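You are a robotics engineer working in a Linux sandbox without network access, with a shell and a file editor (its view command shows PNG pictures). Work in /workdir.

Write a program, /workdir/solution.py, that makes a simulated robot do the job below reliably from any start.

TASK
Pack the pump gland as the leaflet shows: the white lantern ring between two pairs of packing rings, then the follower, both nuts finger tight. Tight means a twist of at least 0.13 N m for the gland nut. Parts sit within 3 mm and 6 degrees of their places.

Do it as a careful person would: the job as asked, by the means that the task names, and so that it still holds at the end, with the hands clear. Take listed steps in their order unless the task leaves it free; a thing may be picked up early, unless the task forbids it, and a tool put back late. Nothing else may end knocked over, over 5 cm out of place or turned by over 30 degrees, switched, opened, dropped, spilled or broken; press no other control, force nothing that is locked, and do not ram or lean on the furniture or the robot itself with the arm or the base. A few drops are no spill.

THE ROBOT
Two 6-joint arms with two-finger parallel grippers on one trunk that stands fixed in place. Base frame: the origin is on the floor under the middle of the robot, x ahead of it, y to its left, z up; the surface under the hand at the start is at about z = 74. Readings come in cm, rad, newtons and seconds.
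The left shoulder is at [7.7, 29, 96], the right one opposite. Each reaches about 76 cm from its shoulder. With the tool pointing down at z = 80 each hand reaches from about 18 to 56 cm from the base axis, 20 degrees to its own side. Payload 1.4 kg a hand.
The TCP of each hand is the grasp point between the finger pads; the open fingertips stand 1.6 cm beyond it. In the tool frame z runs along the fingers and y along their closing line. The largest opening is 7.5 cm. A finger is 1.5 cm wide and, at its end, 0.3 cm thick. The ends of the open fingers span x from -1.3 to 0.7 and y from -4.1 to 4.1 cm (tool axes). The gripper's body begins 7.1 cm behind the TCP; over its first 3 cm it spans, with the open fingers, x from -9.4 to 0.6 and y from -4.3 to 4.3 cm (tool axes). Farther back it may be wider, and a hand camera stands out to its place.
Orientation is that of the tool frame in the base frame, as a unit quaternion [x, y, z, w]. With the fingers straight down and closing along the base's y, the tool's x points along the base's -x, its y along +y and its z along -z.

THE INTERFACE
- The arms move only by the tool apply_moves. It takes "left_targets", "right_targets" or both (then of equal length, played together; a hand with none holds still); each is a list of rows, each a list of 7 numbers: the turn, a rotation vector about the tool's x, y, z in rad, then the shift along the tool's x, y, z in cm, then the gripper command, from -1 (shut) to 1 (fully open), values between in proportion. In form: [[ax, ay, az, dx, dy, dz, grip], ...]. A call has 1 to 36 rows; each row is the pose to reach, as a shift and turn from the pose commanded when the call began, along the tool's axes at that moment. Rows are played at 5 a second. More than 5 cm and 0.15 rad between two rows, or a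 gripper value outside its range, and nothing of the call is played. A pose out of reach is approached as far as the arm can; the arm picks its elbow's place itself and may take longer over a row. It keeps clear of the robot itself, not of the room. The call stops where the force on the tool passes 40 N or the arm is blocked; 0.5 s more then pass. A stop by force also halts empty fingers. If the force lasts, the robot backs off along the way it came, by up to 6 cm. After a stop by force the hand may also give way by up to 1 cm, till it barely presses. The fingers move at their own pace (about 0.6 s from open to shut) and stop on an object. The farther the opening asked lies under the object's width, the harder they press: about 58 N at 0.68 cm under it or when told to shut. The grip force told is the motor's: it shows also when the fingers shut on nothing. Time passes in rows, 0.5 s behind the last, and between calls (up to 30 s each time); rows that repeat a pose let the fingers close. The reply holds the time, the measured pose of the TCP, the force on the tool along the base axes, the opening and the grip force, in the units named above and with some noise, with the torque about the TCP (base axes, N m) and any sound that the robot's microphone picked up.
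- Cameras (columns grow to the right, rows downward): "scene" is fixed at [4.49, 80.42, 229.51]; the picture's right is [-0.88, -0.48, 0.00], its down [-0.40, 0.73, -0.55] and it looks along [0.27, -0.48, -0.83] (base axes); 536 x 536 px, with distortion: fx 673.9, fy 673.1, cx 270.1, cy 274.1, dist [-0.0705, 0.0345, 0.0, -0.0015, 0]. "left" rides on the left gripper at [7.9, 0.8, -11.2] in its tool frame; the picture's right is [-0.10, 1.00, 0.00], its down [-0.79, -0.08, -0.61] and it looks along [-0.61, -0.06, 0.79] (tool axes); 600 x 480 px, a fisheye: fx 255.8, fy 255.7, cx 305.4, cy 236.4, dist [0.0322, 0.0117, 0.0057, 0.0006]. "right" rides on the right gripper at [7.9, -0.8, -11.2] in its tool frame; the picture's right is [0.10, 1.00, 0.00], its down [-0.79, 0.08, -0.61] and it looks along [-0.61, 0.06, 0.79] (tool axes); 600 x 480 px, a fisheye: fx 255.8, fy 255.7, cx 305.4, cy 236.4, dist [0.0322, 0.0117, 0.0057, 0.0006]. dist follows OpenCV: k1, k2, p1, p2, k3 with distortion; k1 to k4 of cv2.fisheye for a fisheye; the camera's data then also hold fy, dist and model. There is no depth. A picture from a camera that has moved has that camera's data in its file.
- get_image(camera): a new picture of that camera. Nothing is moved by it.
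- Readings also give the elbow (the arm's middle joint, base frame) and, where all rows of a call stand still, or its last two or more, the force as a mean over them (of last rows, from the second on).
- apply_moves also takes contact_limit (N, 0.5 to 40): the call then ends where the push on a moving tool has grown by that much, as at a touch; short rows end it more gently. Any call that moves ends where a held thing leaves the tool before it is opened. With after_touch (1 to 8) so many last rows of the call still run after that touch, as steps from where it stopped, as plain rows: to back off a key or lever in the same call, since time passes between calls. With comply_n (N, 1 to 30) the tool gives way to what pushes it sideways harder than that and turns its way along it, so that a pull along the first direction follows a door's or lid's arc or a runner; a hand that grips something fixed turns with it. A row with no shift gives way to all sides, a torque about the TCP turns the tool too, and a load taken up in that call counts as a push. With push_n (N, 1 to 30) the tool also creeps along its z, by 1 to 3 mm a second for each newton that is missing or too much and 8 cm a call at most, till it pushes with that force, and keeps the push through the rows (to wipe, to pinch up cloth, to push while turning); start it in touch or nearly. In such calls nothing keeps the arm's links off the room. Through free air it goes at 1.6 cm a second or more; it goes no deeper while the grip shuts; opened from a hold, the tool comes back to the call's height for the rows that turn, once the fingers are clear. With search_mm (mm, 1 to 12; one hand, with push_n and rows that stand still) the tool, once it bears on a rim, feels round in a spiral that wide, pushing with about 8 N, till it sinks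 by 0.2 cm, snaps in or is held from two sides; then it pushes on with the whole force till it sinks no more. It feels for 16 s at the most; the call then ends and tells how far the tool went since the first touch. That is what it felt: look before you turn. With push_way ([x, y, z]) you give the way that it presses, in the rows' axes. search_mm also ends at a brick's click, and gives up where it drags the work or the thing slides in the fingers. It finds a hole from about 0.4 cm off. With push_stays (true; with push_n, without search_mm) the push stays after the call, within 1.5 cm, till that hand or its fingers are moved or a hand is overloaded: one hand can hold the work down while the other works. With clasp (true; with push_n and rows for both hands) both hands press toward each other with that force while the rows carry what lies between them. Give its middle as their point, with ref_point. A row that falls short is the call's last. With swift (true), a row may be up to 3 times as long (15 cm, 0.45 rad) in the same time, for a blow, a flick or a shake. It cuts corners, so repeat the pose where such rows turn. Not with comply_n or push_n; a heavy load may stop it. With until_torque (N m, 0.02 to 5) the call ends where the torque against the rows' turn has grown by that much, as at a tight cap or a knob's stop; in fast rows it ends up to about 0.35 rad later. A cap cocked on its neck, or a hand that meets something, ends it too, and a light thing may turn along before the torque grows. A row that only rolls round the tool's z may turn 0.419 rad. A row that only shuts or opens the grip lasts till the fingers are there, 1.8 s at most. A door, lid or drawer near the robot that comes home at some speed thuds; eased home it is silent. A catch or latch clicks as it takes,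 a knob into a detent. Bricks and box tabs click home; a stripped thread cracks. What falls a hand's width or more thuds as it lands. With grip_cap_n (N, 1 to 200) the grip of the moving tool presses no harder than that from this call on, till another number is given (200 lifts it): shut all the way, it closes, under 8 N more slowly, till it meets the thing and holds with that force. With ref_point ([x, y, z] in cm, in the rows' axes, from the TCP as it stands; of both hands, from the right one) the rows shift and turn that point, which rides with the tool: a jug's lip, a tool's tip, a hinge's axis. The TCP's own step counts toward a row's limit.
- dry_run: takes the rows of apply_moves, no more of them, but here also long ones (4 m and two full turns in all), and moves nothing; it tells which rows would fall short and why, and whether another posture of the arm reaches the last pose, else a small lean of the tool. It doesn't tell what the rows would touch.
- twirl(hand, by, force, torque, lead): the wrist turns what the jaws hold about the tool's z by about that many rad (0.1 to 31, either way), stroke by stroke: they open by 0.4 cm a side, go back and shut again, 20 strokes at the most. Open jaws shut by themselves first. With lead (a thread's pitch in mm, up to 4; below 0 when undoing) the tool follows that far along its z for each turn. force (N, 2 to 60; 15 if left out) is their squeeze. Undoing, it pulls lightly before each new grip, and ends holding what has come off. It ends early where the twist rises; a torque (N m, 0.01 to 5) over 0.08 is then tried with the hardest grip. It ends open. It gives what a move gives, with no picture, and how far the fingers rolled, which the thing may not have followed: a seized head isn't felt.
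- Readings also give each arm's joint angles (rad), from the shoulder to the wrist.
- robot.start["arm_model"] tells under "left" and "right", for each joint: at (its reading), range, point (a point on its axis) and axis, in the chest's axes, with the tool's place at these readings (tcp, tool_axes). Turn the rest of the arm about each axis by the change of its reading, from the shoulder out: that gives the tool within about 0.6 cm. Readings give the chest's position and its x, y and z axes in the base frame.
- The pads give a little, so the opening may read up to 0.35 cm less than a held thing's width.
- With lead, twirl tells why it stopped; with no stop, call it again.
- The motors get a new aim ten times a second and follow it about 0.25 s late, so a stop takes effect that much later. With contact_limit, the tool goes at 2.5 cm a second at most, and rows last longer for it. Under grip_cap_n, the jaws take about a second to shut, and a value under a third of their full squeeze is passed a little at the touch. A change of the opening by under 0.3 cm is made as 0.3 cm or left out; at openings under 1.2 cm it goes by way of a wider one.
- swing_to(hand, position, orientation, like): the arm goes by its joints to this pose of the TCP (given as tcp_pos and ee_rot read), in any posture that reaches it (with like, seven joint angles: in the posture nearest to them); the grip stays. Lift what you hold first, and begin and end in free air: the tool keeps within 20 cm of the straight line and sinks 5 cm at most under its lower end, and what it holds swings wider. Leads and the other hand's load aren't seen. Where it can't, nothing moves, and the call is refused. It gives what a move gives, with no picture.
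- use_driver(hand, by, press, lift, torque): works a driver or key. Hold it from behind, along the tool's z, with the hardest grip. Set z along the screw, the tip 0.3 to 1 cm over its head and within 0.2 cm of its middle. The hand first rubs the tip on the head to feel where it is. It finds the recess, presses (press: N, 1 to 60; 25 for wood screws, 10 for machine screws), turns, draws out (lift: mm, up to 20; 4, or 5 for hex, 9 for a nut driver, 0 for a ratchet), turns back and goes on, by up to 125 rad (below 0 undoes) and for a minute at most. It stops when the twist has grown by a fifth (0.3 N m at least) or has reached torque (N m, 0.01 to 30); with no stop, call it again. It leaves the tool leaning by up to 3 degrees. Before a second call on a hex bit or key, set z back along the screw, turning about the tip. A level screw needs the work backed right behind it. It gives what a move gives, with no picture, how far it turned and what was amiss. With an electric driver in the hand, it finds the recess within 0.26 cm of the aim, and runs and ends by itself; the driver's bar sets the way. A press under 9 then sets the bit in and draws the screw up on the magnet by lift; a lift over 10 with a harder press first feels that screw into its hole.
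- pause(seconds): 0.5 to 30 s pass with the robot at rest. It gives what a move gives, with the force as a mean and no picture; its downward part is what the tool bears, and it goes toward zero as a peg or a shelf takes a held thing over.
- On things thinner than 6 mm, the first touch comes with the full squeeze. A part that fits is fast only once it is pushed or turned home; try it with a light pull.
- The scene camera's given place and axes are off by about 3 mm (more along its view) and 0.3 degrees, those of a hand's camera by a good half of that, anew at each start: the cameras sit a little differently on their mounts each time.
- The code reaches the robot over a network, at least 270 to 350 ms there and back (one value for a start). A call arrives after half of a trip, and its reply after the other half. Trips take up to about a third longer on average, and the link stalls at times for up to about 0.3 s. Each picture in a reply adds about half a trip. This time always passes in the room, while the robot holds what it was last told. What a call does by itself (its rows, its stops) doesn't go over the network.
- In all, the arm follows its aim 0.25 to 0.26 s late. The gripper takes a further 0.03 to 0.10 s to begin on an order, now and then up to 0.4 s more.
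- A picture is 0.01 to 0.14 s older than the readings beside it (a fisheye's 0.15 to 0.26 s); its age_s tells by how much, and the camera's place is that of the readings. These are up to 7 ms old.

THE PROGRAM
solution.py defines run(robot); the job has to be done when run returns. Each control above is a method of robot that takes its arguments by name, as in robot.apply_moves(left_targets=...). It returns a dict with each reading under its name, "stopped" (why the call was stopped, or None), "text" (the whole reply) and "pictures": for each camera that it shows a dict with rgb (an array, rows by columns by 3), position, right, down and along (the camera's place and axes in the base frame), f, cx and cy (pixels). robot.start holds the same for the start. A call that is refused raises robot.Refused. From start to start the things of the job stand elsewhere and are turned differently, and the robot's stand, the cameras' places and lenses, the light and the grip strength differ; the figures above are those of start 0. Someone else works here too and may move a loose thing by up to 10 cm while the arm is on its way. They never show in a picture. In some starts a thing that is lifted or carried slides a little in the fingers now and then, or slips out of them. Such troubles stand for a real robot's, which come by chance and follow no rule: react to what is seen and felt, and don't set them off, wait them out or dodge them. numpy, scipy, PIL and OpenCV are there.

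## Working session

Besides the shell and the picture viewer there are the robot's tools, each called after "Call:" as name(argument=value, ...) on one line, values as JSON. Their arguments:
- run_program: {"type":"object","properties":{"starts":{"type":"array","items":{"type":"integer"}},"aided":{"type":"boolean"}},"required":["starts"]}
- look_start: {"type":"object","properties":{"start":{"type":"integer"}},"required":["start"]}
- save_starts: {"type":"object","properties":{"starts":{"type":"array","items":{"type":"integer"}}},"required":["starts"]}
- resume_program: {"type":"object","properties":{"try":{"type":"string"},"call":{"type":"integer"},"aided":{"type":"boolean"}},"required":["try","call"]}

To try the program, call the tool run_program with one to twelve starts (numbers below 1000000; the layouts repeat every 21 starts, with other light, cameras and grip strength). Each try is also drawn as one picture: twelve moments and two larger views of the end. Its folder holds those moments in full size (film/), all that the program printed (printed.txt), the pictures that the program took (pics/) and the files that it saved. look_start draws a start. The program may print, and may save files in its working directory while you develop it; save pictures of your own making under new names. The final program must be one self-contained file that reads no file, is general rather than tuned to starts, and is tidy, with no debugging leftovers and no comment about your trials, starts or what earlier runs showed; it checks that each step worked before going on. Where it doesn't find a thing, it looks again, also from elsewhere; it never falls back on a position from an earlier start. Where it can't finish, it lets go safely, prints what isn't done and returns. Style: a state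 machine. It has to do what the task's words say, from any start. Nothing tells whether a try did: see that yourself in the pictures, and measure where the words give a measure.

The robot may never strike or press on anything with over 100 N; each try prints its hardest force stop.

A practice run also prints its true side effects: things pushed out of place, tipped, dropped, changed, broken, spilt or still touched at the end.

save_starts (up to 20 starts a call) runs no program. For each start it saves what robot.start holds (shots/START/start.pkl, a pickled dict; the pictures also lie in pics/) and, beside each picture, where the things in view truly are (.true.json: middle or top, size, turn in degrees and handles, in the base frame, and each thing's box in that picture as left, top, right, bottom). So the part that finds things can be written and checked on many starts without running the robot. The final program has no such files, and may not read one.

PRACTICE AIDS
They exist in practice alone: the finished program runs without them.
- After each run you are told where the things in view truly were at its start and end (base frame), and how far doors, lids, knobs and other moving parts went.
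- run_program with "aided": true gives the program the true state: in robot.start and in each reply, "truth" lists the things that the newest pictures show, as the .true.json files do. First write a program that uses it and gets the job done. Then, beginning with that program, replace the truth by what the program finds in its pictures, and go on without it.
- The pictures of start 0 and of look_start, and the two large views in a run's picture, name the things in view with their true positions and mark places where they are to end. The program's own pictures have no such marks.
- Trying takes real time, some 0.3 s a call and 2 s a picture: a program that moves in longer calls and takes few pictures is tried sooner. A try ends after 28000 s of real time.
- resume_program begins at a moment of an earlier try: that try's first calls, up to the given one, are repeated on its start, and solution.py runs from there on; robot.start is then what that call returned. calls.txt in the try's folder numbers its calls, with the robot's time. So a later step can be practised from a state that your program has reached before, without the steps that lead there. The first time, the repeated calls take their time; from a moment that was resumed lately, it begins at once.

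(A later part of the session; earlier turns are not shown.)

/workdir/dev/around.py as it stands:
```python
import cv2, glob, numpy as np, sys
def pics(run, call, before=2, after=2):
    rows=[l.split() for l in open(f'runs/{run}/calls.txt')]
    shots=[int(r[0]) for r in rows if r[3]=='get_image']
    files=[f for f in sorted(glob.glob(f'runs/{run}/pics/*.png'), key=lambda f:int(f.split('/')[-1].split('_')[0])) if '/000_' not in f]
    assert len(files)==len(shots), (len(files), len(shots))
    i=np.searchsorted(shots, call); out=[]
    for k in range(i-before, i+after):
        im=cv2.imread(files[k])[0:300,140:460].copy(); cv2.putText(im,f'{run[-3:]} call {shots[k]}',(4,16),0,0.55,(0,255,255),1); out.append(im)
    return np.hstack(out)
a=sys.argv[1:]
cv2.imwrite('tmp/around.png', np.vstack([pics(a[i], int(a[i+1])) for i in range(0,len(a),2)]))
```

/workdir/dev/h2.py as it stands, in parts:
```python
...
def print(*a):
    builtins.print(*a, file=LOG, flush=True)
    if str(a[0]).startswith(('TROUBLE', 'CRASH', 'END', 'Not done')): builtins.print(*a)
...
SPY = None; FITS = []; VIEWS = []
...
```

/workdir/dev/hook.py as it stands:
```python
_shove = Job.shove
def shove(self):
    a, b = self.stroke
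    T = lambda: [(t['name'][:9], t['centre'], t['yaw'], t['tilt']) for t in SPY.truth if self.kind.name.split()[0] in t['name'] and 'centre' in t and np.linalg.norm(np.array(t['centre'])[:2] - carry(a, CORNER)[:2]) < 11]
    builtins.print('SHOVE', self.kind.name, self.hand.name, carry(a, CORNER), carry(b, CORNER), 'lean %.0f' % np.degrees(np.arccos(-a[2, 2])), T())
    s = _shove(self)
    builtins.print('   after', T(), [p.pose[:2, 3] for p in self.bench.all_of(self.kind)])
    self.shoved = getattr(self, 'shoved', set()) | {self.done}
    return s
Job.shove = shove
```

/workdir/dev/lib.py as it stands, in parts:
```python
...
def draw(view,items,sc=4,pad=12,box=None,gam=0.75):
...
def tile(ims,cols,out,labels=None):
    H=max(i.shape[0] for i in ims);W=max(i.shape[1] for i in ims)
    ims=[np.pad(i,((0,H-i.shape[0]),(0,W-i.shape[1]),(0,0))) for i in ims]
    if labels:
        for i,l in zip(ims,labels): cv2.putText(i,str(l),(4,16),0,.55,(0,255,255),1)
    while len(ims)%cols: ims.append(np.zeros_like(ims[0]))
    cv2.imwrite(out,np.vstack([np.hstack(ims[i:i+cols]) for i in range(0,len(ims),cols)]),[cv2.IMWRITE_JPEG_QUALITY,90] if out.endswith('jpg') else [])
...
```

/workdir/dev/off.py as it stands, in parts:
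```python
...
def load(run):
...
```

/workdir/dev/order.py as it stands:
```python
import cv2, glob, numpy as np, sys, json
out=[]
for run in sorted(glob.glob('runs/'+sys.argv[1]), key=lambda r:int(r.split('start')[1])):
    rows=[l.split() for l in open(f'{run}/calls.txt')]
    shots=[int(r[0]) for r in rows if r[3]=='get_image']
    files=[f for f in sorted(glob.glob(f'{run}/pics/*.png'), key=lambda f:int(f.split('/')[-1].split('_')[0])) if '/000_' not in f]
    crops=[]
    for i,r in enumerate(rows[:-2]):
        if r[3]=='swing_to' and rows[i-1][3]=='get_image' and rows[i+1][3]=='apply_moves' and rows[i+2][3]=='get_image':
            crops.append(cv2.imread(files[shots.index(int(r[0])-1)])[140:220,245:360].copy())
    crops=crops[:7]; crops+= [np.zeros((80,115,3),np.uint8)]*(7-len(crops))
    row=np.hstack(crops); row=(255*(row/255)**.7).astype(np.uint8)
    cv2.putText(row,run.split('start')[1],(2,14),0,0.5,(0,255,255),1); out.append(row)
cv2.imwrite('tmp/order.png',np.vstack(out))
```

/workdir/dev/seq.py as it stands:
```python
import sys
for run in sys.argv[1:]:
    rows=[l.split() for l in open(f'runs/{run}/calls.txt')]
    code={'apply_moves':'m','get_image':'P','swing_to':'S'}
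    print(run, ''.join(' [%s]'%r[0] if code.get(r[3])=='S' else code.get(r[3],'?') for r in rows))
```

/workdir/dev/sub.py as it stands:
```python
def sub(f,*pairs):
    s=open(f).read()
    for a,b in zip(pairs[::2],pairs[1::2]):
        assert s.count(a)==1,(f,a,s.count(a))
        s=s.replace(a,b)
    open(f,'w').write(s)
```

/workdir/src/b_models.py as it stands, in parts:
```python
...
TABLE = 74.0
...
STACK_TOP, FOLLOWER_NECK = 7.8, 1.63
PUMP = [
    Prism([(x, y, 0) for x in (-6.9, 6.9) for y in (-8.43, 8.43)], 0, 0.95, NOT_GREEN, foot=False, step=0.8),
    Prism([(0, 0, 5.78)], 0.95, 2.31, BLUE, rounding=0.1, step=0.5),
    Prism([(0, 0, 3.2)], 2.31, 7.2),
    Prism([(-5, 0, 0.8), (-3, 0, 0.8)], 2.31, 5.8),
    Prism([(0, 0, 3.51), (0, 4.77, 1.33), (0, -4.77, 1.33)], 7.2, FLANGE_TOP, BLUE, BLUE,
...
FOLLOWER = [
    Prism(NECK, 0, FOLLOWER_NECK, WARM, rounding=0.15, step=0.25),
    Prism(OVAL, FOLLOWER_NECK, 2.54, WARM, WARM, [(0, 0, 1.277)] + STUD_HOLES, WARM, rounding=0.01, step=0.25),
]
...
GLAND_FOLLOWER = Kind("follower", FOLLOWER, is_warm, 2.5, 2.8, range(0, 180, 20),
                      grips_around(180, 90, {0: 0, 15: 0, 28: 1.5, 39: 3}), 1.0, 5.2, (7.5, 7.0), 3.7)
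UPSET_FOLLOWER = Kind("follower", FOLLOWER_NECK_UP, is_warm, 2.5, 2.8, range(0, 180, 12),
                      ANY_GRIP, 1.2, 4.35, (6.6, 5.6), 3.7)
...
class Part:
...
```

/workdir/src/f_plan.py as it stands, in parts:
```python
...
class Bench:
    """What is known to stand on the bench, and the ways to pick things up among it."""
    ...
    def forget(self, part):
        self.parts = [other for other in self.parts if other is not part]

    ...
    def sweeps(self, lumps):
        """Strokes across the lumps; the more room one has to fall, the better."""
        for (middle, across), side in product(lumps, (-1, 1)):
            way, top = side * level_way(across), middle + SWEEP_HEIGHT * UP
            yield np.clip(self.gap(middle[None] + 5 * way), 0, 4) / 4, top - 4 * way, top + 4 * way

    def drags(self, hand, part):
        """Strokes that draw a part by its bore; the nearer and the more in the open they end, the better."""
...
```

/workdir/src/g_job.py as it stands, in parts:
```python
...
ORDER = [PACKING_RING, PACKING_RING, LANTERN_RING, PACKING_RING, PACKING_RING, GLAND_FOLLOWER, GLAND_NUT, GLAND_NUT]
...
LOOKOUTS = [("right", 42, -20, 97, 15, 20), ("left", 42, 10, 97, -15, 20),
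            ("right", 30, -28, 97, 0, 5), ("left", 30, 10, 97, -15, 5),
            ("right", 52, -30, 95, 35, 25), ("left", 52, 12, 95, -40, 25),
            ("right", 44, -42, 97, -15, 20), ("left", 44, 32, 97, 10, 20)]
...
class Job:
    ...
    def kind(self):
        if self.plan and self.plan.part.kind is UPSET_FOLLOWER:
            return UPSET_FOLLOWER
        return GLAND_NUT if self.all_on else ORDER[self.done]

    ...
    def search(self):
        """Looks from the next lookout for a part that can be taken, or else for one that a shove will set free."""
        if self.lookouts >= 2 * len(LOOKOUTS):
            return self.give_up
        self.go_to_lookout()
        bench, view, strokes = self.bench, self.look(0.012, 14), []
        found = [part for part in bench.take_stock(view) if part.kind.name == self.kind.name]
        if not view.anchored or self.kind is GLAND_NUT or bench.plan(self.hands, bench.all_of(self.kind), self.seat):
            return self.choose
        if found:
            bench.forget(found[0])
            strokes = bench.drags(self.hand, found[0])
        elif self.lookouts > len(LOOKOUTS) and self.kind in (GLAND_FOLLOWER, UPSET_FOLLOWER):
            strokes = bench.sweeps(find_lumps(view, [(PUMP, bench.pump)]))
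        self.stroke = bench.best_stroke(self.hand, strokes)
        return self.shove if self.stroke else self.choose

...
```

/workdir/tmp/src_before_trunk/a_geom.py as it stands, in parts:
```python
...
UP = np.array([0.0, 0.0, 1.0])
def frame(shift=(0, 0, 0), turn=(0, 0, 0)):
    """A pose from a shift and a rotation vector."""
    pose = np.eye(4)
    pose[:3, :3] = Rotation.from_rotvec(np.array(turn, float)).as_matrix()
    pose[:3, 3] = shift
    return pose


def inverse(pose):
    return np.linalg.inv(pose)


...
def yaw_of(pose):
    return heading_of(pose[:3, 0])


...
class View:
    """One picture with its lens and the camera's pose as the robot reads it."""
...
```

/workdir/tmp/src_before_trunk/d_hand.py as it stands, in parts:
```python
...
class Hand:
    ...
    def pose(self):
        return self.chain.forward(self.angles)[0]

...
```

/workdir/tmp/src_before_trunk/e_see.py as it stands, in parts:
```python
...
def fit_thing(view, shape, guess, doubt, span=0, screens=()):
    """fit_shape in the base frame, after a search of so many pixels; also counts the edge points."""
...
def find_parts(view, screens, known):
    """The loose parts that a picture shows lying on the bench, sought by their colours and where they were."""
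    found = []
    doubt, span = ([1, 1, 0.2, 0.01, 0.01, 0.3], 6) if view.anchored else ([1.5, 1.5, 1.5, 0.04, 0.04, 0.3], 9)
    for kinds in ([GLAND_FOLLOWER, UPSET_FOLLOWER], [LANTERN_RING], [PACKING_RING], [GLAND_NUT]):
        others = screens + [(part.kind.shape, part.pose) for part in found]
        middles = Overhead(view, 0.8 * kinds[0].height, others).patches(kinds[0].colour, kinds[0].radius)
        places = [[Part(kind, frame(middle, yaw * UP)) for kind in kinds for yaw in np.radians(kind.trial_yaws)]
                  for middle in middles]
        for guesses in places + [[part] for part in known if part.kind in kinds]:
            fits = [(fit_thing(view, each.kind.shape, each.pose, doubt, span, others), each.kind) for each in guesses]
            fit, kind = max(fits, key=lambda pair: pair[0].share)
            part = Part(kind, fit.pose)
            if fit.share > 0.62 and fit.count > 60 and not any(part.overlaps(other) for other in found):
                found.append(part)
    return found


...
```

```bash
cd /workdir && grep -E '^   @(198|200|204|208|210|214|218|220|224|228|232|234|236) ' runs/037_start314/dev.txt | cut -c1-170; python - <<'EOF'
exec(open('/workdir/dev/lib.py').read())
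import types
m=types.ModuleType('devsol'); m.__dict__.update({k:v for k,v in globals().items() if not k.startswith('__')}); m.kind_named=lambda n:{k.name:k for k in ORDER}[n]; sys.modules['devsol']=m
ims=[];L=[]
for n in (200,208,210,220,224,228,232,236):
    d=pickle.load(open(f'/workdir/runs/037_start314/v_{n:03d}.pkl','rb'))
    ims.append(cv2.resize(np.asarray(d['picture']['rgb'],np.uint8)[0:360,60:540,::-1],None,fx=.8,fy=.8)); L.append(f"{n} {d['state']}")
    print(n,[(f[0],round(f[2],2),f[3],(d['eye']@f[1])[:2,3].round(1).tolist()) for f in sorted([f for f in d['fits'] if 'FOLL' in str(f[0])],key=lambda f:-f[2])[:2]])
tile(ims,4,'/workdir/tmp/a.png',L)
EOF
```

```text
   @198 pump 0.82/286 jump [-0.02  0.02 -0.12] off [  6   8 -12  19  10 -83] corner [-12.14  -9.99  20.69]
   @200 pump 0.86/79 jump [ 0.01 -0.13  0.02] off [  4   9 -16  24  13 -83] corner [  6.92 -11.13  15.86]
   @204 pump 0.81/273 jump [-0.09  0.01 -0.05] off [-18   5  -3  19  -9 105] corner [-12.65  20.22  21.04]
   @208 pump 0.77/56 jump [0.09 0.1  0.09] off [  8   6 -14  18   7 -84] corner [-24.3  -17.91  21.23]
   @210 pump 0.83/89 jump [-0.04  0.08 -0.04] off [  6  10 -17  26  15 -83] corner [  6.71 -10.81  15.83]
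   @214 pump 0.88/126 jump [ 0.11  0.17 -0.01] off [-20   4  -2  19  -1 105] corner [-24.61  20.29  21.36]
   @218 pump 0.86/326 jump [-0.12  0.01  0.05] off [  4   3 -12  23   9 -83] corner [ -1.97 -19.86  19.19]
   @220 pump 0.43/284 2:0.43/0.40 NOANCHOR jump [0. 0. 0.] off [  4   3 -12  23   9 -83] corner [ 10.29 -12.52   4.53]
   @224 pump 0.88/327 jump [ 0.08 -0.   -0.2 ] off [  5   3  -3   8  11 -83] corner [  5.53 -18.79  14.86]
   @228 pump 0.81/324 jump [-0.11 -0.24  0.05] off [-14   9 -13  25 -10 104] corner [-2.29 22.11 19.65]
   @232 pump 0.86/166 jump [-0.05  0.01  0.18] off [  6   4 -12  24  15 -80] corner [  6.06 -19.73  15.54]
   @234 pump 0.89/336 jump [-0.12  0.13  0.04] off [  5   2  -6  19   4 -81] corner [ -9.84 -31.67  21.17]
   @236 pump 0.91/33 NOANCHOR jump [ 0. -0.  0.] off [  4   9 -16  24  13 -83] corner [  3.76 -14.85  15.46]
200 [(['FOLLOWER'], 0.85, 238, [64.4, -22.5]), (['FOLLOWER'], 0.33, 242, [64.3, -22.5])]
208 [(['FOLLOWER'], 0.72, 252, [64.3, -22.5]), (['FOLLOWER'], 0.72, 251, [64.3, -22.5])]
210 [(['FOLLOWER'], 0.85, 239, [64.4, -22.5]), (['FOLLOWER'], 0.33, 242, [64.3, -22.5])]
220 []
224 [(['FOLLOWER'], 0.36, 243, [60.5, -27.8]), (['FOLLOWER'], 0.24, 239, [59.2, -23.8])]
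228 [(['FOLLOWER_NECK_UP'], 0.76, 63, [61.5, -30.2]), (['FOLLOWER_NECK_UP'], 0.75, 31, [63.0, -30.8])]
232 [(['FOLLOWER'], 0.4, 237, [60.3, -27.7]), (['FOLLOWER'], 0.4, 239, [60.3, -27.7])]
236 [(['FOLLOWER'], 0.93, 209, [60.4, -27.7]), (['FOLLOWER'], 0.93, 209, [60.4, -27.7])]
```

View /workdir/tmp/a.png

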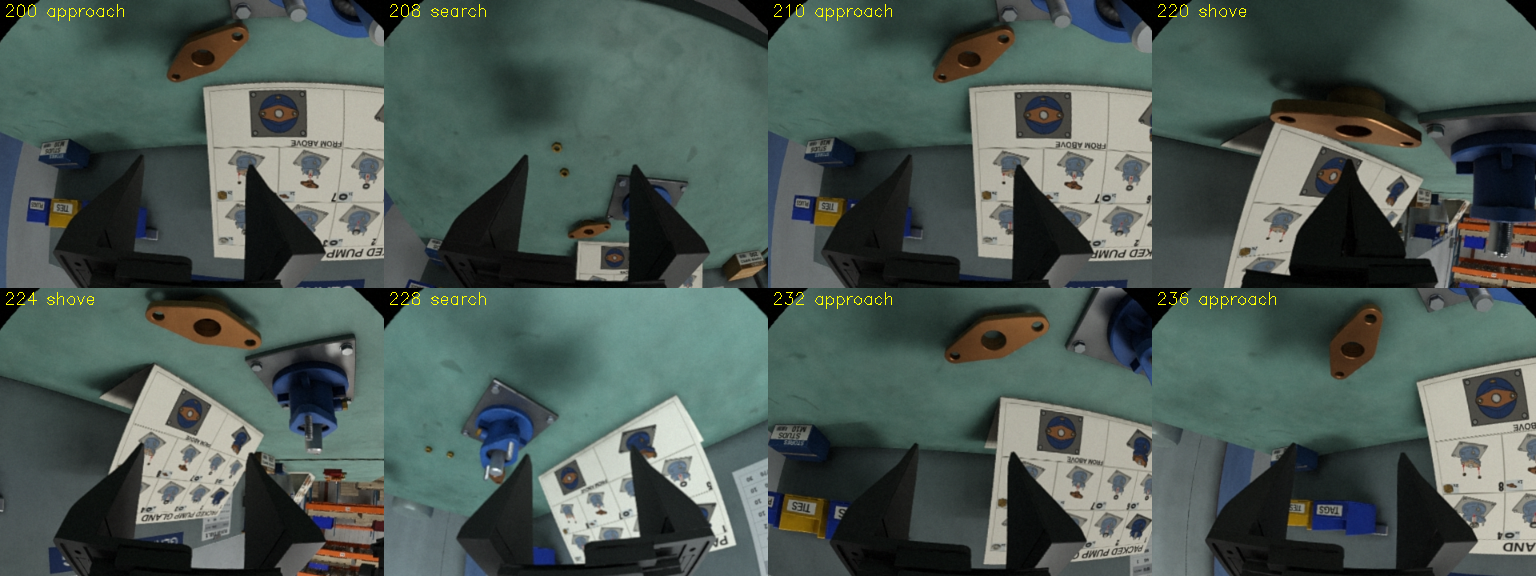

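```bash
cd /workdir && cat > /tmp/v.py <<'EOF'
exec(open('/workdir/dev/lib.py').read())
import types
m=types.ModuleType('devsol'); m.__dict__.update({k:v for k,v in globals().items() if not k.startswith('__')}); m.kind_named=lambda n:{k.name:k for k in ORDER}[n]; sys.modules['devsol']=m
def getv(f):
    d=pickle.load(open(f,'rb')); v=View(d['picture']); v.eye=d['eye']; v.anchored=True
    v.blocked=np.unpackbits(d['blocked']).reshape(v.blocked.shape); return d,v
EOF
python - <<'EOF'
exec(open('/tmp/v.py').read())
ims=[]
for n in (224,232):
    d,v=getv(f'/workdir/runs/037_start314/v_{n:03d}.pkl')
    print(n,[(round(f[2],2),round(np.degrees(yaw_of(f[4]))),f[4][:2,3].round(1).tolist(),round(np.degrees(yaw_of(d['eye']@f[1])))) for f in d['fits'] if f[0]==['FOLLOWER']][:9])
    f=max([f for f in d['fits'] if f[0]==['FOLLOWER']],key=lambda f:f[2]); P=d['eye']@f[1]
    ims.append(draw(v,[(FOLLOWER,f[1])],3))
    for span in (6,9,13,17):
        g=fit_thing(v,FOLLOWER,P,[1, 1, 0.2, 0.01, 0.01, 0.3],span); print('  refit',span,round(g.share,2),g.pose[:3,3],round(np.degrees(yaw_of(g.pose))))
d,v=getv('/workdir/runs/037_start314/v_220.pkl')
ims.append(draw(v,[(PUMP,d['fits'][0][1]),(PUMP,inverse(v.eye)@d['extra']['pump'])],2))
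print([(round(f[2],2),f[3]) for f in d['fits']], v.eye[:3,3])
tile(ims,3,'/workdir/tmp/a.png')
EOF
```

```text
224 [(0.16, 0, [61.2, -28.8], 4), (0.15, 20, [61.2, -28.8], 25), (0.36, 40, [61.2, -28.8], 34), (0.14, 60, [61.2, -28.8], 58), (0.11, 80, [61.2, -28.8], 81), (0.1, 100, [61.2, -28.8], 97), (0.09, 120, [61.2, -28.8], 118), (0.08, 140, [61.2, -28.8], 135), (0.1, 160, [61.2, -28.8], 174)]
  refit 6 0.94 [ 60.44 -27.56  73.95] 33
  refit 9 0.94 [ 60.44 -27.55  73.95] 33
  refit 13 0.94 [ 60.44 -27.55  73.95] 33
  refit 17 0.94 [ 60.44 -27.56  73.95] 33
232 [(0.29, 0, [60.4, -27.6], 6), (0.4, 20, [60.4, -27.6], 26), (0.4, 40, [60.4, -27.6], 37), (0.34, 60, [60.4, -27.6], 56), (0.24, 80, [60.4, -27.6], 71), (0.18, 100, [60.4, -27.6], 97), (0.18, 120, [60.4, -27.6], 122), (0.18, 140, [60.4, -27.6], 140), (0.22, 160, [60.4, -27.6], 170)]
  refit 6 0.9 [ 60.36 -27.66  73.91] 33
  refit 9 0.9 [ 60.36 -27.66  73.92] 33
  refit 13 0.9 [ 60.36 -27.66  73.91] 33
  refit 17 0.9 [ 60.36 -27.66  73.91] 33
[(0.43, 284), (0.4, 287)] [ 55.32 -33.57  81.61]
```

View /workdir/tmp/a.png

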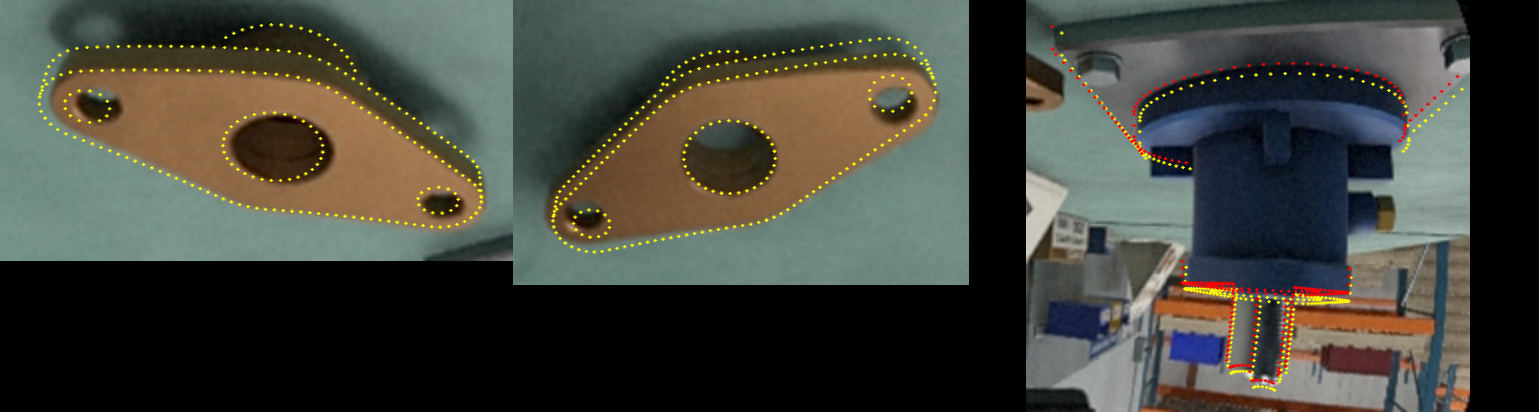

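```bash
cd /workdir && cp src/e_see.py /tmp/e_old.py && cat > /tmp/e.py <<'EOF'
exec(open('dev/sub.py').read())
sub('src/e_see.py','''            part = Part(kind, fit.pose)
''','''            if 0.25 < fit.share < 0.7:
                nearer = frame((*fit.pose[:2, 3], TABLE), yaw_of(fit.pose) * UP)
                fit = fit_thing(view, kind.shape, nearer, doubt, span, others)
            part = Part(kind, fit.pose)
''')
EOF
python /tmp/e.py; cat > /tmp/cmp.py <<'EOF'
exec(open('/tmp/v.py').read())
import random, time, multiprocessing as mp
new=find_parts; G=dict(globals()); exec(open('/tmp/e_old.py').read(),G); old=G['find_parts']
F=[]
for f in glob.glob('/workdir/runs/0[123]*/o_*_*.jpg'):
    n,st=f.split('/')[-1][2:-4].split('_',1)
    if st in('search','approach','recover','tip_over'): F.append(os.path.dirname(f)+f'/v_{n}.pkl')
random.seed(1); random.shuffle(F)
def one(f):
    try: d,v=getv(f)
    except Exception as e: return None
    if not d['truth'] or d['extra']['pump'] is None: return None
    pump=d['extra']['pump']; scr=[(PUMP,pump)]+([(FOLLOWER,pump@frame(STACK_TOP*UP))] if d['extra']['done']>5 else [])
    T=[t for t in d['truth'] if 'centre' in t and t['centre'][2]<77 and np.linalg.norm(np.array(t['centre'][:2])-pump[:2,3])>5]
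    out=[]
    for fn in(old,new):
        P=fn(v,scr,[]); good=[];bad=[]
        for p in P:
            ok=any(p.kind.name in t['name'] and np.linalg.norm(np.array(t['centre'][:2])-p.pose[:2,3])<1.3 and (p.kind is UPSET_FOLLOWER)==('foll' in t['name'] and t['tilt']>150) for t in T)
            (good if ok else bad).append(p.kind.name[0]+'U'*(p.kind is UPSET_FOLLOWER)+str(p.pose[:2,3].round().astype(int)))
        out.append((good,bad))
    return f,out
if __name__=='__main__':
    t0=time.time(); S=np.zeros((2,2),int); n=0
    with mp.Pool(2) as pool:
        for r in pool.imap_unordered(one,F):
            if r:
                n+=1; S+=[[len(x) for x in o] for o in r[1]]
                if len(r[1][1][1])!=len(r[1][0][1]) or len(r[1][1][0])<len(r[1][0][0]): print(r[0][14:],r[1])
            if time.time()-t0>480: break
    print(len(F),n,'old good/bad',S[0],'new',S[1])
EOF
OMP_NUM_THREADS=1 OPENBLAS_NUM_THREADS=1 timeout 570 python /tmp/cmp.py | cut -c1-260
```

```text
034_start28/v_378.pkl [(['f[33 -6]', 'l[53  2]', 'p[60 11]', 'p[45 21]', 'p[60 28]', 'p[42  4]', 'n[ 42 -31]'], ['l[ 72 -18]']), (['f[33 -6]', 'l[53  2]', 'p[60 11]', 'p[45 21]', 'p[60 28]', 'p[42  4]', 'n[ 42 -31]'], [])]
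032_start3/v_032.pkl [(['f[38 -6]', 'l[56 11]', 'p[56 21]', 'p[44 20]', 'p[46  4]', 'p[63  2]', 'n[ 48 -20]'], []), (['f[38 -6]', 'l[56 11]', 'p[56 21]', 'p[44 20]', 'p[46  4]', 'p[63  2]', 'n[ 48 -20]'], ['l[ 71 -27]'])]
024_start52/v_148.pkl [(['p[53 10]', 'n[ 41 -21]', 'n[ 37 -36]'], []), (['p[53 10]', 'n[ 41 -21]'], [])]
034_start3/v_212.pkl [(['fU[ 39 -44]', 'n[ 48 -20]', 'n[ 41 -36]'], ['n[ 78 -27]']), (['fU[ 39 -44]', 'n[ 48 -20]', 'n[ 41 -36]'], [])]
023_start54/v_056.pkl [(['l[57  7]', 'p[64  7]', 'n[ 51 -27]'], []), (['l[57  7]', 'p[64  7]', 'n[ 51 -27]'], ['n[ 81 -23]'])]
034_start28/v_134.pkl [(['f[35 -7]', 'l[52  2]', 'p[60 11]', 'p[42  3]', 'n[ 35 -34]'], []), (['f[35 -7]', 'l[52  2]', 'p[60 11]', 'p[42  3]'], [])]
020_start31/v_101.pkl [(['p[53 10]', 'p[54 17]'], []), (['p[53 10]', 'p[54 17]'], ['p[ 70 -34]'])]
037_start314/v_214.pkl [(['n[ 42 -32]'], []), ([], [])]
024_start55/v_164.pkl [([], ['f[ 61 -38]', 'p[67 -4]']), (['f[ 60 -37]'], ['p[67 -4]'])]
023_start38/v_067.pkl [(['l[56  8]', 'p[61 16]'], []), (['l[56  8]', 'p[61 16]'], ['f[ 60 -37]'])]
025_start49/v_077.pkl [(['f[ 56 -34]', 'l[52  2]', 'p[60 11]', 'n[ 35 -35]'], []), (['l[52  2]', 'p[60 11]'], [])]
023_start34/v_185.pkl [(['n[ 49 -23]', 'n[ 45 -39]'], ['fU[ 60 -37]', 'p[67 -4]']), (['f[ 61 -37]', 'n[ 49 -23]', 'n[ 45 -39]'], ['p[67 -4]'])]
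670 342 old good/bad [1112   85] new [1115   85]
```

```bash
cd /workdir && cat > /tmp/e.py <<'EOF'
exec(open('dev/sub.py').read())
sub('src/e_see.py','''            if 0.25 < fit.share < 0.7:
                nearer = frame((*fit.pose[:2, 3], TABLE), yaw_of(fit.pose) * UP)
                fit = fit_thing(view, kind.shape, nearer, doubt, span, others)
''','''            if 0.25 < fit.share < 0.62:
                nearer = frame((*fit.pose[:2, 3], TABLE), yaw_of(fit.pose) * UP)
                again = fit_thing(view, kind.shape, nearer, doubt, span, others)
                fit = again if again.share > 0.75 else fit
''')
sub('src/g_job.py','''        if found:
            bench.forget(found[0])
            strokes = bench.drags(self.hand, found[0])
        elif self.lookouts > len(LOOKOUTS) and self.kind in (GLAND_FOLLOWER, UPSET_FOLLOWER):
            strokes = bench.sweeps(''','''        for part in found:
            bench.forget(part)
            strokes += bench.drags(self.hand, part)
        if self.lookouts > len(LOOKOUTS) and self.kind in (GLAND_FOLLOWER, UPSET_FOLLOWER):
            strokes += bench.sweeps(''')
EOF
python /tmp/e.py; cat > dev/force.py <<'EOF'
_plan = Bench.plan
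def plan(self, *a):
    job = SPY.job
    if job.done in (0, 2, 4, 5) and job.done not in getattr(job, 'shoved', ()) and job.lookouts < 9: return None
    return _plan(self, *a)
Bench.plan = plan
EOF
./mk.sh dev/hook.py dev/force.py 'STOP_AT=lambda job,s: job.done==5 and s=="align"'
```

```text
(no output)
```

Call:
run_program(starts=[20,48,27,44,59,43], aided=true)

```text
start 20: the program ran to its end; ended at 436 s after 235 calls; force stops 0; side effects: gl follower is still touched; picture: runs/038_start20/film.png
truly, at the start (base frame, cm): packing ring middle [35.2, 6.0, 74.5], turned -78.0 degrees; packing ring middle [34.6, 17.1, 74.5], turned -60.0 degrees; lantern ring middle [55.1, 8.5, 74.7], turned -106.0 degrees; packing ring middle [53.4, 1.6, 74.5], turned -87.0 degrees; packing ring middle [55.2, 25.8, 74.5], turned -88.0 degrees; gland follower middle [64.5, -22.3, 75.3], turned -59.0 degrees; gland nut middle [47.4, -29.4, 74.5], turned -101.0 degrees; gland nut middle [41.6, -31.0, 74.5], turned -101.0 degrees
truly, at the end (base frame, cm): packing ring middle [54.0, -10.0, 81.3], turned -114.0 degrees; gland follower middle [37.9, -10.2, 75.3], turned 18.0 degrees; gland nut middle [47.4, -29.4, 74.5], turned -101.0 degrees; gland nut middle [41.6, -31.0, 74.5], turned -101.0 degrees; leaflet middle [81.8, -3.1, 87.3], turned -90.0 degrees
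SHOVE packing ring right [35.26  5.94 74.31] [30.21 -0.27 74.31] lean 20 [('packing r', [35.2, 6.0, 74.5], -78.0, 0)]
   after [('packing r', [31.1, 0.4, 74.5], -83.0, 0)] [array([34.97, 17.13]), array([31.21,  0.54]), array([53.59,  1.39]), array([55.81, 25.69])]
SHOVE lantern ring right [55.13  8.33 74.41] [47.19  9.32 74.41] lean 49 [('lantern r', [55.1, 8.5, 74.7], -106.0, 0)]
   after [('lantern r', [47.9, 9.2, 74.7], -107.0, 0)] [array([48.23,  9.13])]
SHOVE packing ring right [53.34  1.4  74.28] [46.19  4.97 74.28] lean 49 [('packing r', [53.4, 1.6, 74.5], -87.0, 0)]
   after [('packing r', [47.7, 4.2, 74.5], -92.0, 0)] [array([47.96,  4.08])]
SHOVE follower right [ 64.26 -22.77  75.45] [ 59.35 -29.09  75.45] lean 49 [('gland fol', [64.5, -22.3, 75.3], -59.0, 0)]
   after [('gland fol', [60.3, -27.5, 75.3], -57.0, 0)] [array([ 60.36, -27.59])]
END done 5 t 435.8 pump (array([ 54.09, -10.16]), np.float64(-0.9))

start 48: the program ran to its end; ended at 455 s after 228 calls; force stops 0; side effects: gl follower is still touched; picture: runs/038_start48/film.png
truly, at the start (base frame, cm): packing ring middle [47.7, 7.3, 74.5], turned -102.0 degrees; packing ring middle [41.2, 14.7, 74.5], turned -90.0 degrees; lantern ring middle [64.9, 16.8, 74.7], turned -111.0 degrees; packing ring middle [54.3, 11.1, 74.5], turned -88.0 degrees; packing ring middle [55.9, 23.1, 74.5], turned -75.0 degrees; gland follower middle [65.8, -26.2, 75.3], turned -80.0 degrees; gland nut middle [46.0, -33.7, 74.5], turned -71.0 degrees; gland nut middle [50.9, -34.4, 74.5], turned -101.0 degrees
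truly, at the end (base frame, cm): packing ring middle [54.0, -10.0, 81.3], turned -118.0 degrees; gland follower middle [60.2, -30.2, 75.3], turned -103.0 degrees; gland nut middle [46.0, -33.7, 74.5], turned -71.0 degrees; gland nut middle [50.9, -34.4, 74.5], turned -101.0 degrees; leaflet middle [81.7, -1.6, 87.3], turned -91.0 degrees
SHOVE packing ring right [47.7   7.04 74.27] [41.72  1.73 74.27] lean 35 [('packing r', [47.7, 7.3, 74.5], -102.0, 0), ('packing r', [41.2, 14.7, 74.5], -90.0, 0), ('packing r', [54.3, 11.1, 74.5], -88.0, 0)]
   after [('packing r', [42.7, 2.6, 74.5], -107.0, 0), ('packing r', [41.2, 14.7, 74.5], -90.0, 0), ('packing r', [54.3, 11.1, 74.5], -88.0, 0)] [array([56.24, 22.91]), array([41.45, 14.48]), array([42.83,  2.39]), array([54.5 , 10.82])]
SHOVE lantern ring left [65.02 16.75 74.48] [57.02 16.44 74.48] lean 49 [('lantern r', [64.9, 16.8, 74.7], -111.0, 0)]
   after [('lantern r', [57.7, 16.7, 74.7], -111.0, 0)] [array([57.91, 16.77]), array([68.05, 17.8 ])]
SHOVE packing ring left [59.98 10.09 74.21] [58.65 17.98 74.21] lean 35 [('packing r', [59.8, 10.1, 74.5], -89.0, 0)]
   after [('packing r', [59.1, 16.2, 74.5], -93.0, 0)] [array([59.28, 16.23]), array([54.57, 11.05])]
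SHOVE follower right [ 65.85 -26.6   75.32] [ 59.17 -31.    75.32] lean 49 [('gland fol', [65.8, -26.2, 75.3], -80.0, 0)]
   after [('gland fol', [60.2, -30.0, 75.3], -79.0, 0)] []
END done 5 t 454.3 pump (array([ 54.18, -10.2 ]), np.float64(-0.1))

start 27: the program ran to its end; ended at 452 s after 224 calls; force stops 0; side effects: gl follower is still touched; picture: runs/038_start27/film.png
truly, at the start (base frame, cm): packing ring middle [47.7, 7.4, 74.5], turned -102.0 degrees; packing ring middle [41.2, 14.7, 74.5], turned -90.0 degrees; lantern ring middle [64.9, 16.8, 74.7], turned -111.0 degrees; packing ring middle [54.3, 11.1, 74.5], turned -88.0 degrees; packing ring middle [55.9, 23.2, 74.5], turned -75.0 degrees; gland follower middle [65.8, -26.2, 75.3], turned -80.0 degrees; gland nut middle [46.1, -33.6, 74.5], turned -71.0 degrees; gland nut middle [50.9, -34.4, 74.5], turned -101.0 degrees
truly, at the end (base frame, cm): packing ring middle [54.0, -10.0, 81.3], turned -117.0 degrees; gland follower middle [60.4, -30.0, 75.3], turned -104.0 degrees; gland nut middle [46.1, -33.6, 74.5], turned -71.0 degrees; gland nut middle [50.9, -34.4, 74.5], turned -101.0 degrees; leaflet middle [81.7, -1.5, 87.3], turned -91.0 degrees
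SHOVE packing ring right [41.43 14.62 74.2 ] [36.46  8.36 74.2 ] lean 35 [('packing r', [47.7, 7.4, 74.5], -102.0, 0), ('packing r', [41.2, 14.7, 74.5], -90.0, 0)]
   after [('packing r', [47.7, 7.4, 74.5], -102.0, 0), ('packing r', [37.7, 9.1, 74.5], -103.0, 0)] [array([37.9 ,  9.15]), array([47.97,  7.35]), array([54.71, 11.09]), array([56.48, 23.24])]
SHOVE lantern ring left [64.52 16.86 74.4 ] [56.53 16.54 74.4 ] lean 35 [('lantern r', [64.9, 16.8, 74.7], -111.0, 0)]
   after [('lantern r', [57.5, 16.5, 74.7], -111.0, 0)] [array([57.82, 16.48])]
SHOVE packing ring right [54.64 10.99 74.2 ] [48.53  5.84 74.2 ] lean 49 [('packing r', [54.3, 11.1, 74.5], -88.0, 0)]
   after [('packing r', [49.3, 6.7, 74.5], -93.0, 0)] [array([49.78,  6.64])]
SHOVE follower right [ 65.77 -26.62  75.41] [ 59.09 -31.02  75.41] lean 49 [('gland fol', [65.8, -26.2, 75.3], -80.0, 0)]
   after [('gland fol', [60.2, -30.1, 75.3], -80.0, 0)] [array([ 60.45, -30.22])]
END done 5 t 451.2 pump (array([ 54.25, -10.04]), np.float64(-0.7))

start 44: the program ran to its end; ended at 436 s after 213 calls; force stops 0; side effects: gl follower is still touched; picture: runs/038_start44/film.png
truly, at the start (base frame, cm): packing ring middle [39.6, -3.4, 74.5], turned -97.0 degrees; packing ring middle [46.0, 18.6, 74.5], turned -60.0 degrees; lantern ring middle [55.7, 16.6, 74.7], turned -104.0 degrees; packing ring middle [62.3, 4.7, 74.5], turned -69.0 degrees; packing ring middle [53.4, 27.2, 74.5], turned -68.0 degrees; gland follower middle [60.2, -34.0, 75.3], turned -41.0 degrees; gland nut middle [38.3, -18.5, 74.5], turned -127.0 degrees; gland nut middle [45.2, -36.1, 74.5], turned -105.0 degrees
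truly, at the end (base frame, cm): packing ring middle [54.0, -10.0, 81.3], turned -79.0 degrees; gland follower middle [54.5, -31.9, 75.3], turned -40.0 degrees; gland nut middle [38.3, -18.5, 74.5], turned -127.0 degrees; gland nut middle [45.2, -36.1, 74.5], turned -105.0 degrees; leaflet middle [84.7, -8.8, 87.3], turned -89.0 degrees
SHOVE packing ring right [45.44 17.91 74.23] [40.36 11.73 74.23] lean 49 [('packing r', [46.0, 18.6, 74.5], -60.0, 0)]
   after [('packing r', [41.4, 13.4, 74.5], -54.0, 0)] [array([63.25,  4.52]), array([54.49, 27.4 ]), array([42.12, 13.12])]
SHOVE lantern ring right [55.18 16.06 74.39] [48.13 12.29 74.39] lean 49 [('lantern r', [55.7, 16.6, 74.7], -104.0, 0)]
   after [('lantern r', [49.3, 13.1, 74.7], -105.0, 0)] [array([49.4 , 12.49]), array([76.94, -0.13])]
SHOVE packing ring right [61.86  4.33 74.22] [54.08  6.2  74.22] lean 49 [('packing r', [62.3, 4.7, 74.5], -69.0, 0)]
   after [('packing r', [55.7, 6.2, 74.5], -70.0, 0)] [array([55.68,  5.71])]
SHOVE follower right [ 60.05 -34.35  75.52] [ 52.52 -31.67  75.52] lean 35 [('gland fol', [60.2, -34.0, 75.3], -41.0, 0)]
   after [('gland fol', [54.5, -31.8, 75.3], -40.0, 0)] [array([ 54.65, -32.31])]
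END done 5 t 435.0 pump (array([ 53.99, -10.39]), np.float64(0.6))

start 59: the program ran to its end; ended at 431 s after 220 calls; force stops 0; side effects: gl follower is still touched; picture: runs/038_start59/film.png
truly, at the start (base frame, cm): packing ring middle [39.5, 2.9, 74.5], turned -119.0 degrees; packing ring middle [38.5, 15.7, 74.5], turned -110.0 degrees; lantern ring middle [55.8, 7.1, 74.7], turned -80.0 degrees; packing ring middle [61.1, 15.3, 74.5], turned -83.0 degrees; packing ring middle [45.1, 21.1, 74.5], turned -90.0 degrees; gland follower middle [57.8, -38.7, 75.3], turned -71.0 degrees; gland nut middle [37.6, -25.0, 74.5], turned -63.0 degrees; gland nut middle [35.3, -37.7, 74.5], turned -61.0 degrees
truly, at the end (base frame, cm): packing ring middle [54.0, -10.0, 81.3], turned -111.0 degrees; gland follower middle [51.8, -37.7, 75.3], turned -70.0 degrees; gland nut middle [37.6, -25.0, 74.5], turned -63.0 degrees; gland nut middle [35.3, -37.7, 74.5], turned -61.0 degrees; leaflet middle [81.5, -7.7, 87.3], turned -83.0 degrees
SHOVE packing ring right [39.5   2.6  74.34] [33.77 -2.98 74.34] lean 20 [('packing r', [39.5, 2.9, 74.5], -119.0, 0)]
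   after [('packing r', [34.7, -1.9, 74.5], -121.0, 0)] [array([45.26, 20.88]), array([61.31, 15.17]), array([34.82, -2.12]), array([38.64, 15.44])]
SHOVE lantern ring right [55.8   6.95 74.44] [47.85  6.05 74.44] lean 49 [('lantern r', [55.8, 7.1, 74.7], -80.0, 0)]
   after [('lantern r', [48.7, 6.2, 74.7], -81.0, 0)] [array([48.98,  6.08]), array([ 76.82, -27.88])]
SHOVE packing ring left [60.89 15.3  74.22] [53.16 17.36 74.22] lean 35 [('packing r', [61.1, 15.3, 74.5], -83.0, 0)]
   after [('packing r', [54.6, 16.9, 74.5], -88.0, 0)] [array([54.94, 16.78])]
SHOVE follower right [ 57.8  -38.83  75.5 ] [ 49.91 -37.49  75.5 ] lean 35 [('gland fol', [57.8, -38.7, 75.3], -71.0, 0)]
   after [('gland fol', [51.9, -37.7, 75.3], -69.0, 0)] [array([ 52.02, -37.81])]
END done 5 t 430.0 pump (array([ 54.23, -10.12]), np.float64(0.0))

start 43: the program ran to its end; ended at 457 s after 229 calls; force stops 0; side effects: gl follower is still touched; picture: runs/038_start43/film.png
truly, at the start (base frame, cm): packing ring middle [46.4, 2.6, 74.5], turned -64.0 degrees; packing ring middle [43.0, 10.2, 74.5], turned -92.0 degrees; lantern ring middle [57.3, 14.7, 74.7], turned -71.0 degrees; packing ring middle [64.5, 12.5, 74.5], turned -74.0 degrees; packing ring middle [49.1, 21.6, 74.5], turned -57.0 degrees; gland follower middle [58.0, -32.4, 75.3], turned -116.0 degrees; gland nut middle [45.9, -23.5, 74.5], turned -65.0 degrees; gland nut middle [40.0, -39.8, 74.5], turned -52.0 degrees
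truly, at the end (base frame, cm): packing ring middle [54.0, -10.0, 81.3], turned -101.0 degrees; gland follower middle [52.5, -31.9, 75.3], turned -112.0 degrees; gland nut middle [45.9, -23.5, 74.5], turned -65.0 degrees; gland nut middle [40.0, -39.8, 74.5], turned -52.0 degrees; leaflet middle [79.0, -19.7, 87.3], turned -78.0 degrees
SHOVE packing ring right [42.78  9.82 74.31] [37.35  3.94 74.31] lean 35 [('packing r', [46.4, 2.6, 74.5], -64.0, 0), ('packing r', [43.0, 10.2, 74.5], -92.0, 0)]
   after [('packing r', [46.4, 2.6, 74.5], -64.0, 0), ('packing r', [38.2, 5.5, 74.5], -85.0, 0)] [array([64.42, 12.32]), array([38.23,  5.06]), array([49.01, 21.33]), array([46.36,  2.26])]
SHOVE lantern ring right [56.97 14.32 74.42] [50.94  9.07 74.42] lean 49 [('lantern r', [57.3, 14.7, 74.7], -71.0, 0)]
   after [('lantern r', [52.1, 10.0, 74.7], -70.0, 0)] [array([52.56,  9.58])]
SHOVE packing ring left [64.15 12.47 74.27] [56.49 14.78 74.27] lean 49 [('packing r', [64.5, 12.5, 74.5], -74.0, 0)]
   after [('packing r', [57.4, 14.3, 74.5], -74.0, 0)] [array([57.47, 14.15])]
SHOVE follower right [ 58.23 -32.56  75.38] [ 50.24 -32.17  75.38] lean 35 [('gland fol', [58.0, -32.4, 75.3], -116.0, 0)]
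   after [('gland fol', [52.6, -32.0, 75.3], -112.0, 0)] [array([ 52.92, -32.2 ])]
END done 5 t 456.0 pump (array([ 54.18, -10.17]), np.float64(0.6))
```

```bash
cd /workdir && python - <<'EOF'
import pickle,numpy as np,re
log=pickle.load(open('runs/038_start48/log.pkl','rb'))
st={int(m[3]):(m[1],m[2]) for m in re.finditer(r'== (\w+) done (\d) call (\d+)',open('runs/038_start48/dev.txt').read())}
last=None
for n,name,kw,r in log:
    if r.get('truth') and name=='get_image':
        T=sorted(tuple(np.round(t['centre'][:2]).astype(int).tolist()) for t in r['truth'] if 'packing' in t['name'] and t['centre'][2]<75 and t['centre'][0]>52)
        if T!=last and T: print(n,st[max(k for k in st if k<n)],kw['camera'],np.round(r[kw['camera']+'_tcp_pos']),T); last=T
EOF
python dev/seq.py 035_start312 035_start313 035_start315 035_start317 035_start318 035_start323 | cut -c1-420; python dev/order.py '035_*'
```

```text
035_start312 mmPm [5]mPm [9]mPmmPmPmPmPmmPmmmPmmPmPmP [35]mPmm [40]mPmmPmPmmmPmPmmPmmmPmmPmPmP [68]mPmmPmmPmPmmmPmPmmPmmmPmmmPmPmP [100]mPmmPmmPmPmmmPmPmmPmPmmmPmmmPmPmP [134]mPmmPmmPmPmmPmPmmPmPmmmPmPmP [163]mPmm [168]mPmmPmPmPmPmmPmmPmmPmPmPmPmPm [198]mmmPmmP [206]mPmPmmPmPmPmPmmPmPmmmPmPmmPmmPmmmmmmPmmmmmmPmmmmmPmmmPmmmPmmmPmmPmPmmPmPmmPmPmmPmPmmPmPmmP [297]mmmPmPmmPmPmPmPmmPmmmPmPmPmmPmmPmmmPmmmPmmmPmmmPmmmPmmmPm
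035_start313 mmPm [5]mPm [9]mPmmPmPmmPmPmmPmmPmmmPmPmP [36]mPmmPmmPmPmmmPmPmmPmmmPmPmP [64]mPmmPmmP [73]mPmPmmPmPmmmPmPmmPmmmPmmPmmPmPmP [106]mPmmPmmPmPmmPmPmmPmPmmmPmmmPmPmP [139]mPmmPmmPmPmPmmPmmPmPmP [162]mPmmPmmPmPmmmPmPmmPmPmmmPmmmPmmmPmmmPmmmPmPmPmPmPm [213]mmmPmmPmPmPmPmmPmmmPmPmPmmPmmPmmmPmmmPmmmPmmmPmmmPmmmPmmmPmmPmPmmPmPmmPmPmmPmPmmP [295]mmmPmmPmPmmmPmPmmPmPmPmmPmmPmmmPmmmPmmmPmmmPmmmPmmmPmmPmPmmPmPmmPmPmm
035_start315 mmPm [5]mPm [9]mPmmPmPmmmPmPmmPmPmmmPmmmPmmmPmPmP [44]mPmm [49]mPmmPmPmmPmPmmPmPmmmPmmmPmmPmPmP [82]mPmmPmmPmPmmmPmPmmPmmmPmmmPmPmP [114]mPmm [119]mPmmPmPmmmPmPmmPmmmPmmmPmmmPmPmP [152]mPmm [157]mPmmPmPmmmPmPmmPmPmPmmmPmPmP [186]mPmm [191]mPmmPmPmPmmPmmmPmmmPmmPmPmPmPmPm [224]mmmPmmP [232]mPmPmmPmPmmmPmPmmPmmPmmmPmPmPmmPmmPmmmPmmmPmmmPmmmPmmmPmmmPmmPmPmmPmPmmPmPmmPmPmmPmPmmPmPmmP [325]mmmPmmPmPmmmPmPmmPm
035_start317 mmPm [5]mPm [9]mPmmPmPmPmPmmPmmmPmmmPmPmP [36]mPmm [41]mPmmPmPmPmPmmPmmmPmmmPmmmPmmPmPmP [75]mPmmPmmPmPmPmPmmPmPmmmPmPmP [103]mPmmPmmPmPmmPmPmmPmmmPmmmPmPmP [134]mPmmPmmPmPmmmPmPmmPmmmPmPmP [162]mPmm [167]mPmmPmPmmmPmPmmPmmmPmPmPmPmPm [197]mmmPmmP [205]mPmPmmPmPmmmPmPmmPmmmPmmmPmmPmPmmPmmPmmmmmmPmmmmPmmmPmmmPmmmPmmmPmmPmPmmPmPmmPmPmmPmPmmPmPmmPmPmmP [304]mmmPmmPmPmmPmPmmPmmmPmmmPmPmmPmmPmmmmmPmmmPmmmPmmm
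035_start318 mmPm [5]mPm [9]mPmmPmPmmPmPmmPmmPmmPmPmP [35]mPmm [40]mPmmPmPmmmPmPmmPmPmmmPmPmP [67]mPmmPmmPmPmPmPmmPmmmPmmmPmmmPmPmP [101]mPmmPmmPmPmmPmPmmPmPmmmPmmmPmmPmP [135]mmPmmPmmPmPmP [149]mPmmPmmPmPmPmmPmPmmmPmmmPmP [177]mmPmPmPmP [187]mPmm [192]mPmmPmPmmmPmPmmPm [210]mmmPmmPmPmPmPmmPmPmmPmPmPmPmPm [241]mmmPmmPmPmPmPmmPmmPmmmPmPmmPmmPmmmmmPmmmPmmmPmmmPmmmPmmmPmmPmPmmPmPmmPmPmmPmPmmPmPmmP [327]mmmPmmPmPmmmPmPmm
035_start323 mmPm [5]mPm [9]mPmmPmPmmmPmPmmPmmPmPmP [33]mPmm [38]mPmmPmPmmmPmPmmPmmPmmmPmPmP [66]mPmmPmmPmPmPmmmPmmmPmPmmPmPmmmPmmmPmPmP [106]mPmm [111]mPmmP [117]mPm [121]mPmmPmPmmmPmPmmPmmmPmmmPmPmP [150]mPmmPmmPmPmmmPmPmmPmmmPmmmPmPmP [182]mPmm [187]mPmmPmPmmmPmPmmPmmPmPmPmPmPm [216]mmmPmmPmPmmPmPmmPmmmPmPmmPmmPmmmPmmmPmmmPmmmmPmmmPmmmPmmmPmmmPmmPmPmmPmPmmPmPmmPmPmmPmPmmmmPmPmmP [314]mmmPmmPmPmmmPmPmmPmmmPmmmPmPmmTraceback (most recent call last):
  File "<stdin>", line 8, in <module>
KeyError: 'right_tcp_pos'
```

View /workdir/tmp/order.png

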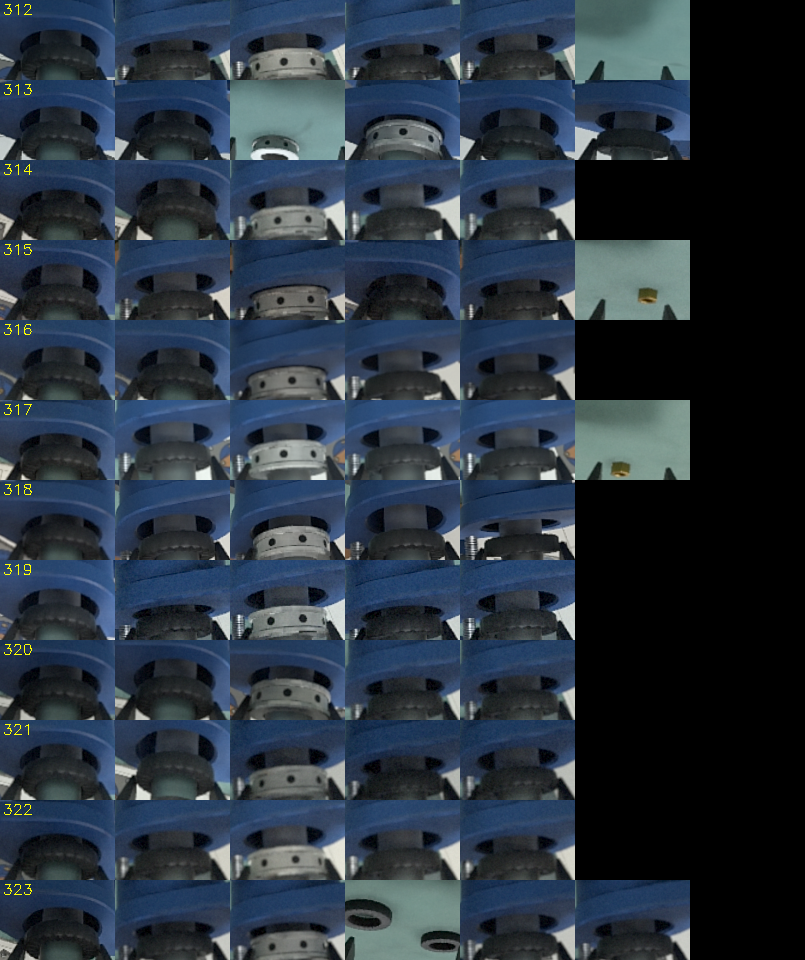

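```bash
cd /workdir && python - <<'EOF'
import pickle,numpy as np,re
log=pickle.load(open('runs/038_start48/log.pkl','rb'))
st={int(m[3]):(m[1],m[2]) for m in re.finditer(r'== (\w+) done (\d) call (\d+)',open('runs/038_start48/dev.txt').read())}
last=None
for n,name,kw,r in log:
    if r.get('truth') and name=='get_image':
        T=sorted(tuple(np.round(t['centre'][:2]).astype(int).tolist()) for t in r['truth'] if 'packing' in t['name'] and t['centre'][2]<75 and t['centre'][0]>52)
        if T!=last and T: print(n,st[max(k for k in st if k<n)],kw['camera'],T); last=T
EOF
python dev/around.py 035_start318 133 035_start318 176 035_start312 206 035_start315 232
```

```text
3 ('locate_pump', '0') right [(54, 11), (56, 23)]
97 ('descend', '2') left [(56, 23), (60, 10)]
136 ('align', '3') left [(60, 10)]
165 ('shove', '4') left [(59, 16)]
```

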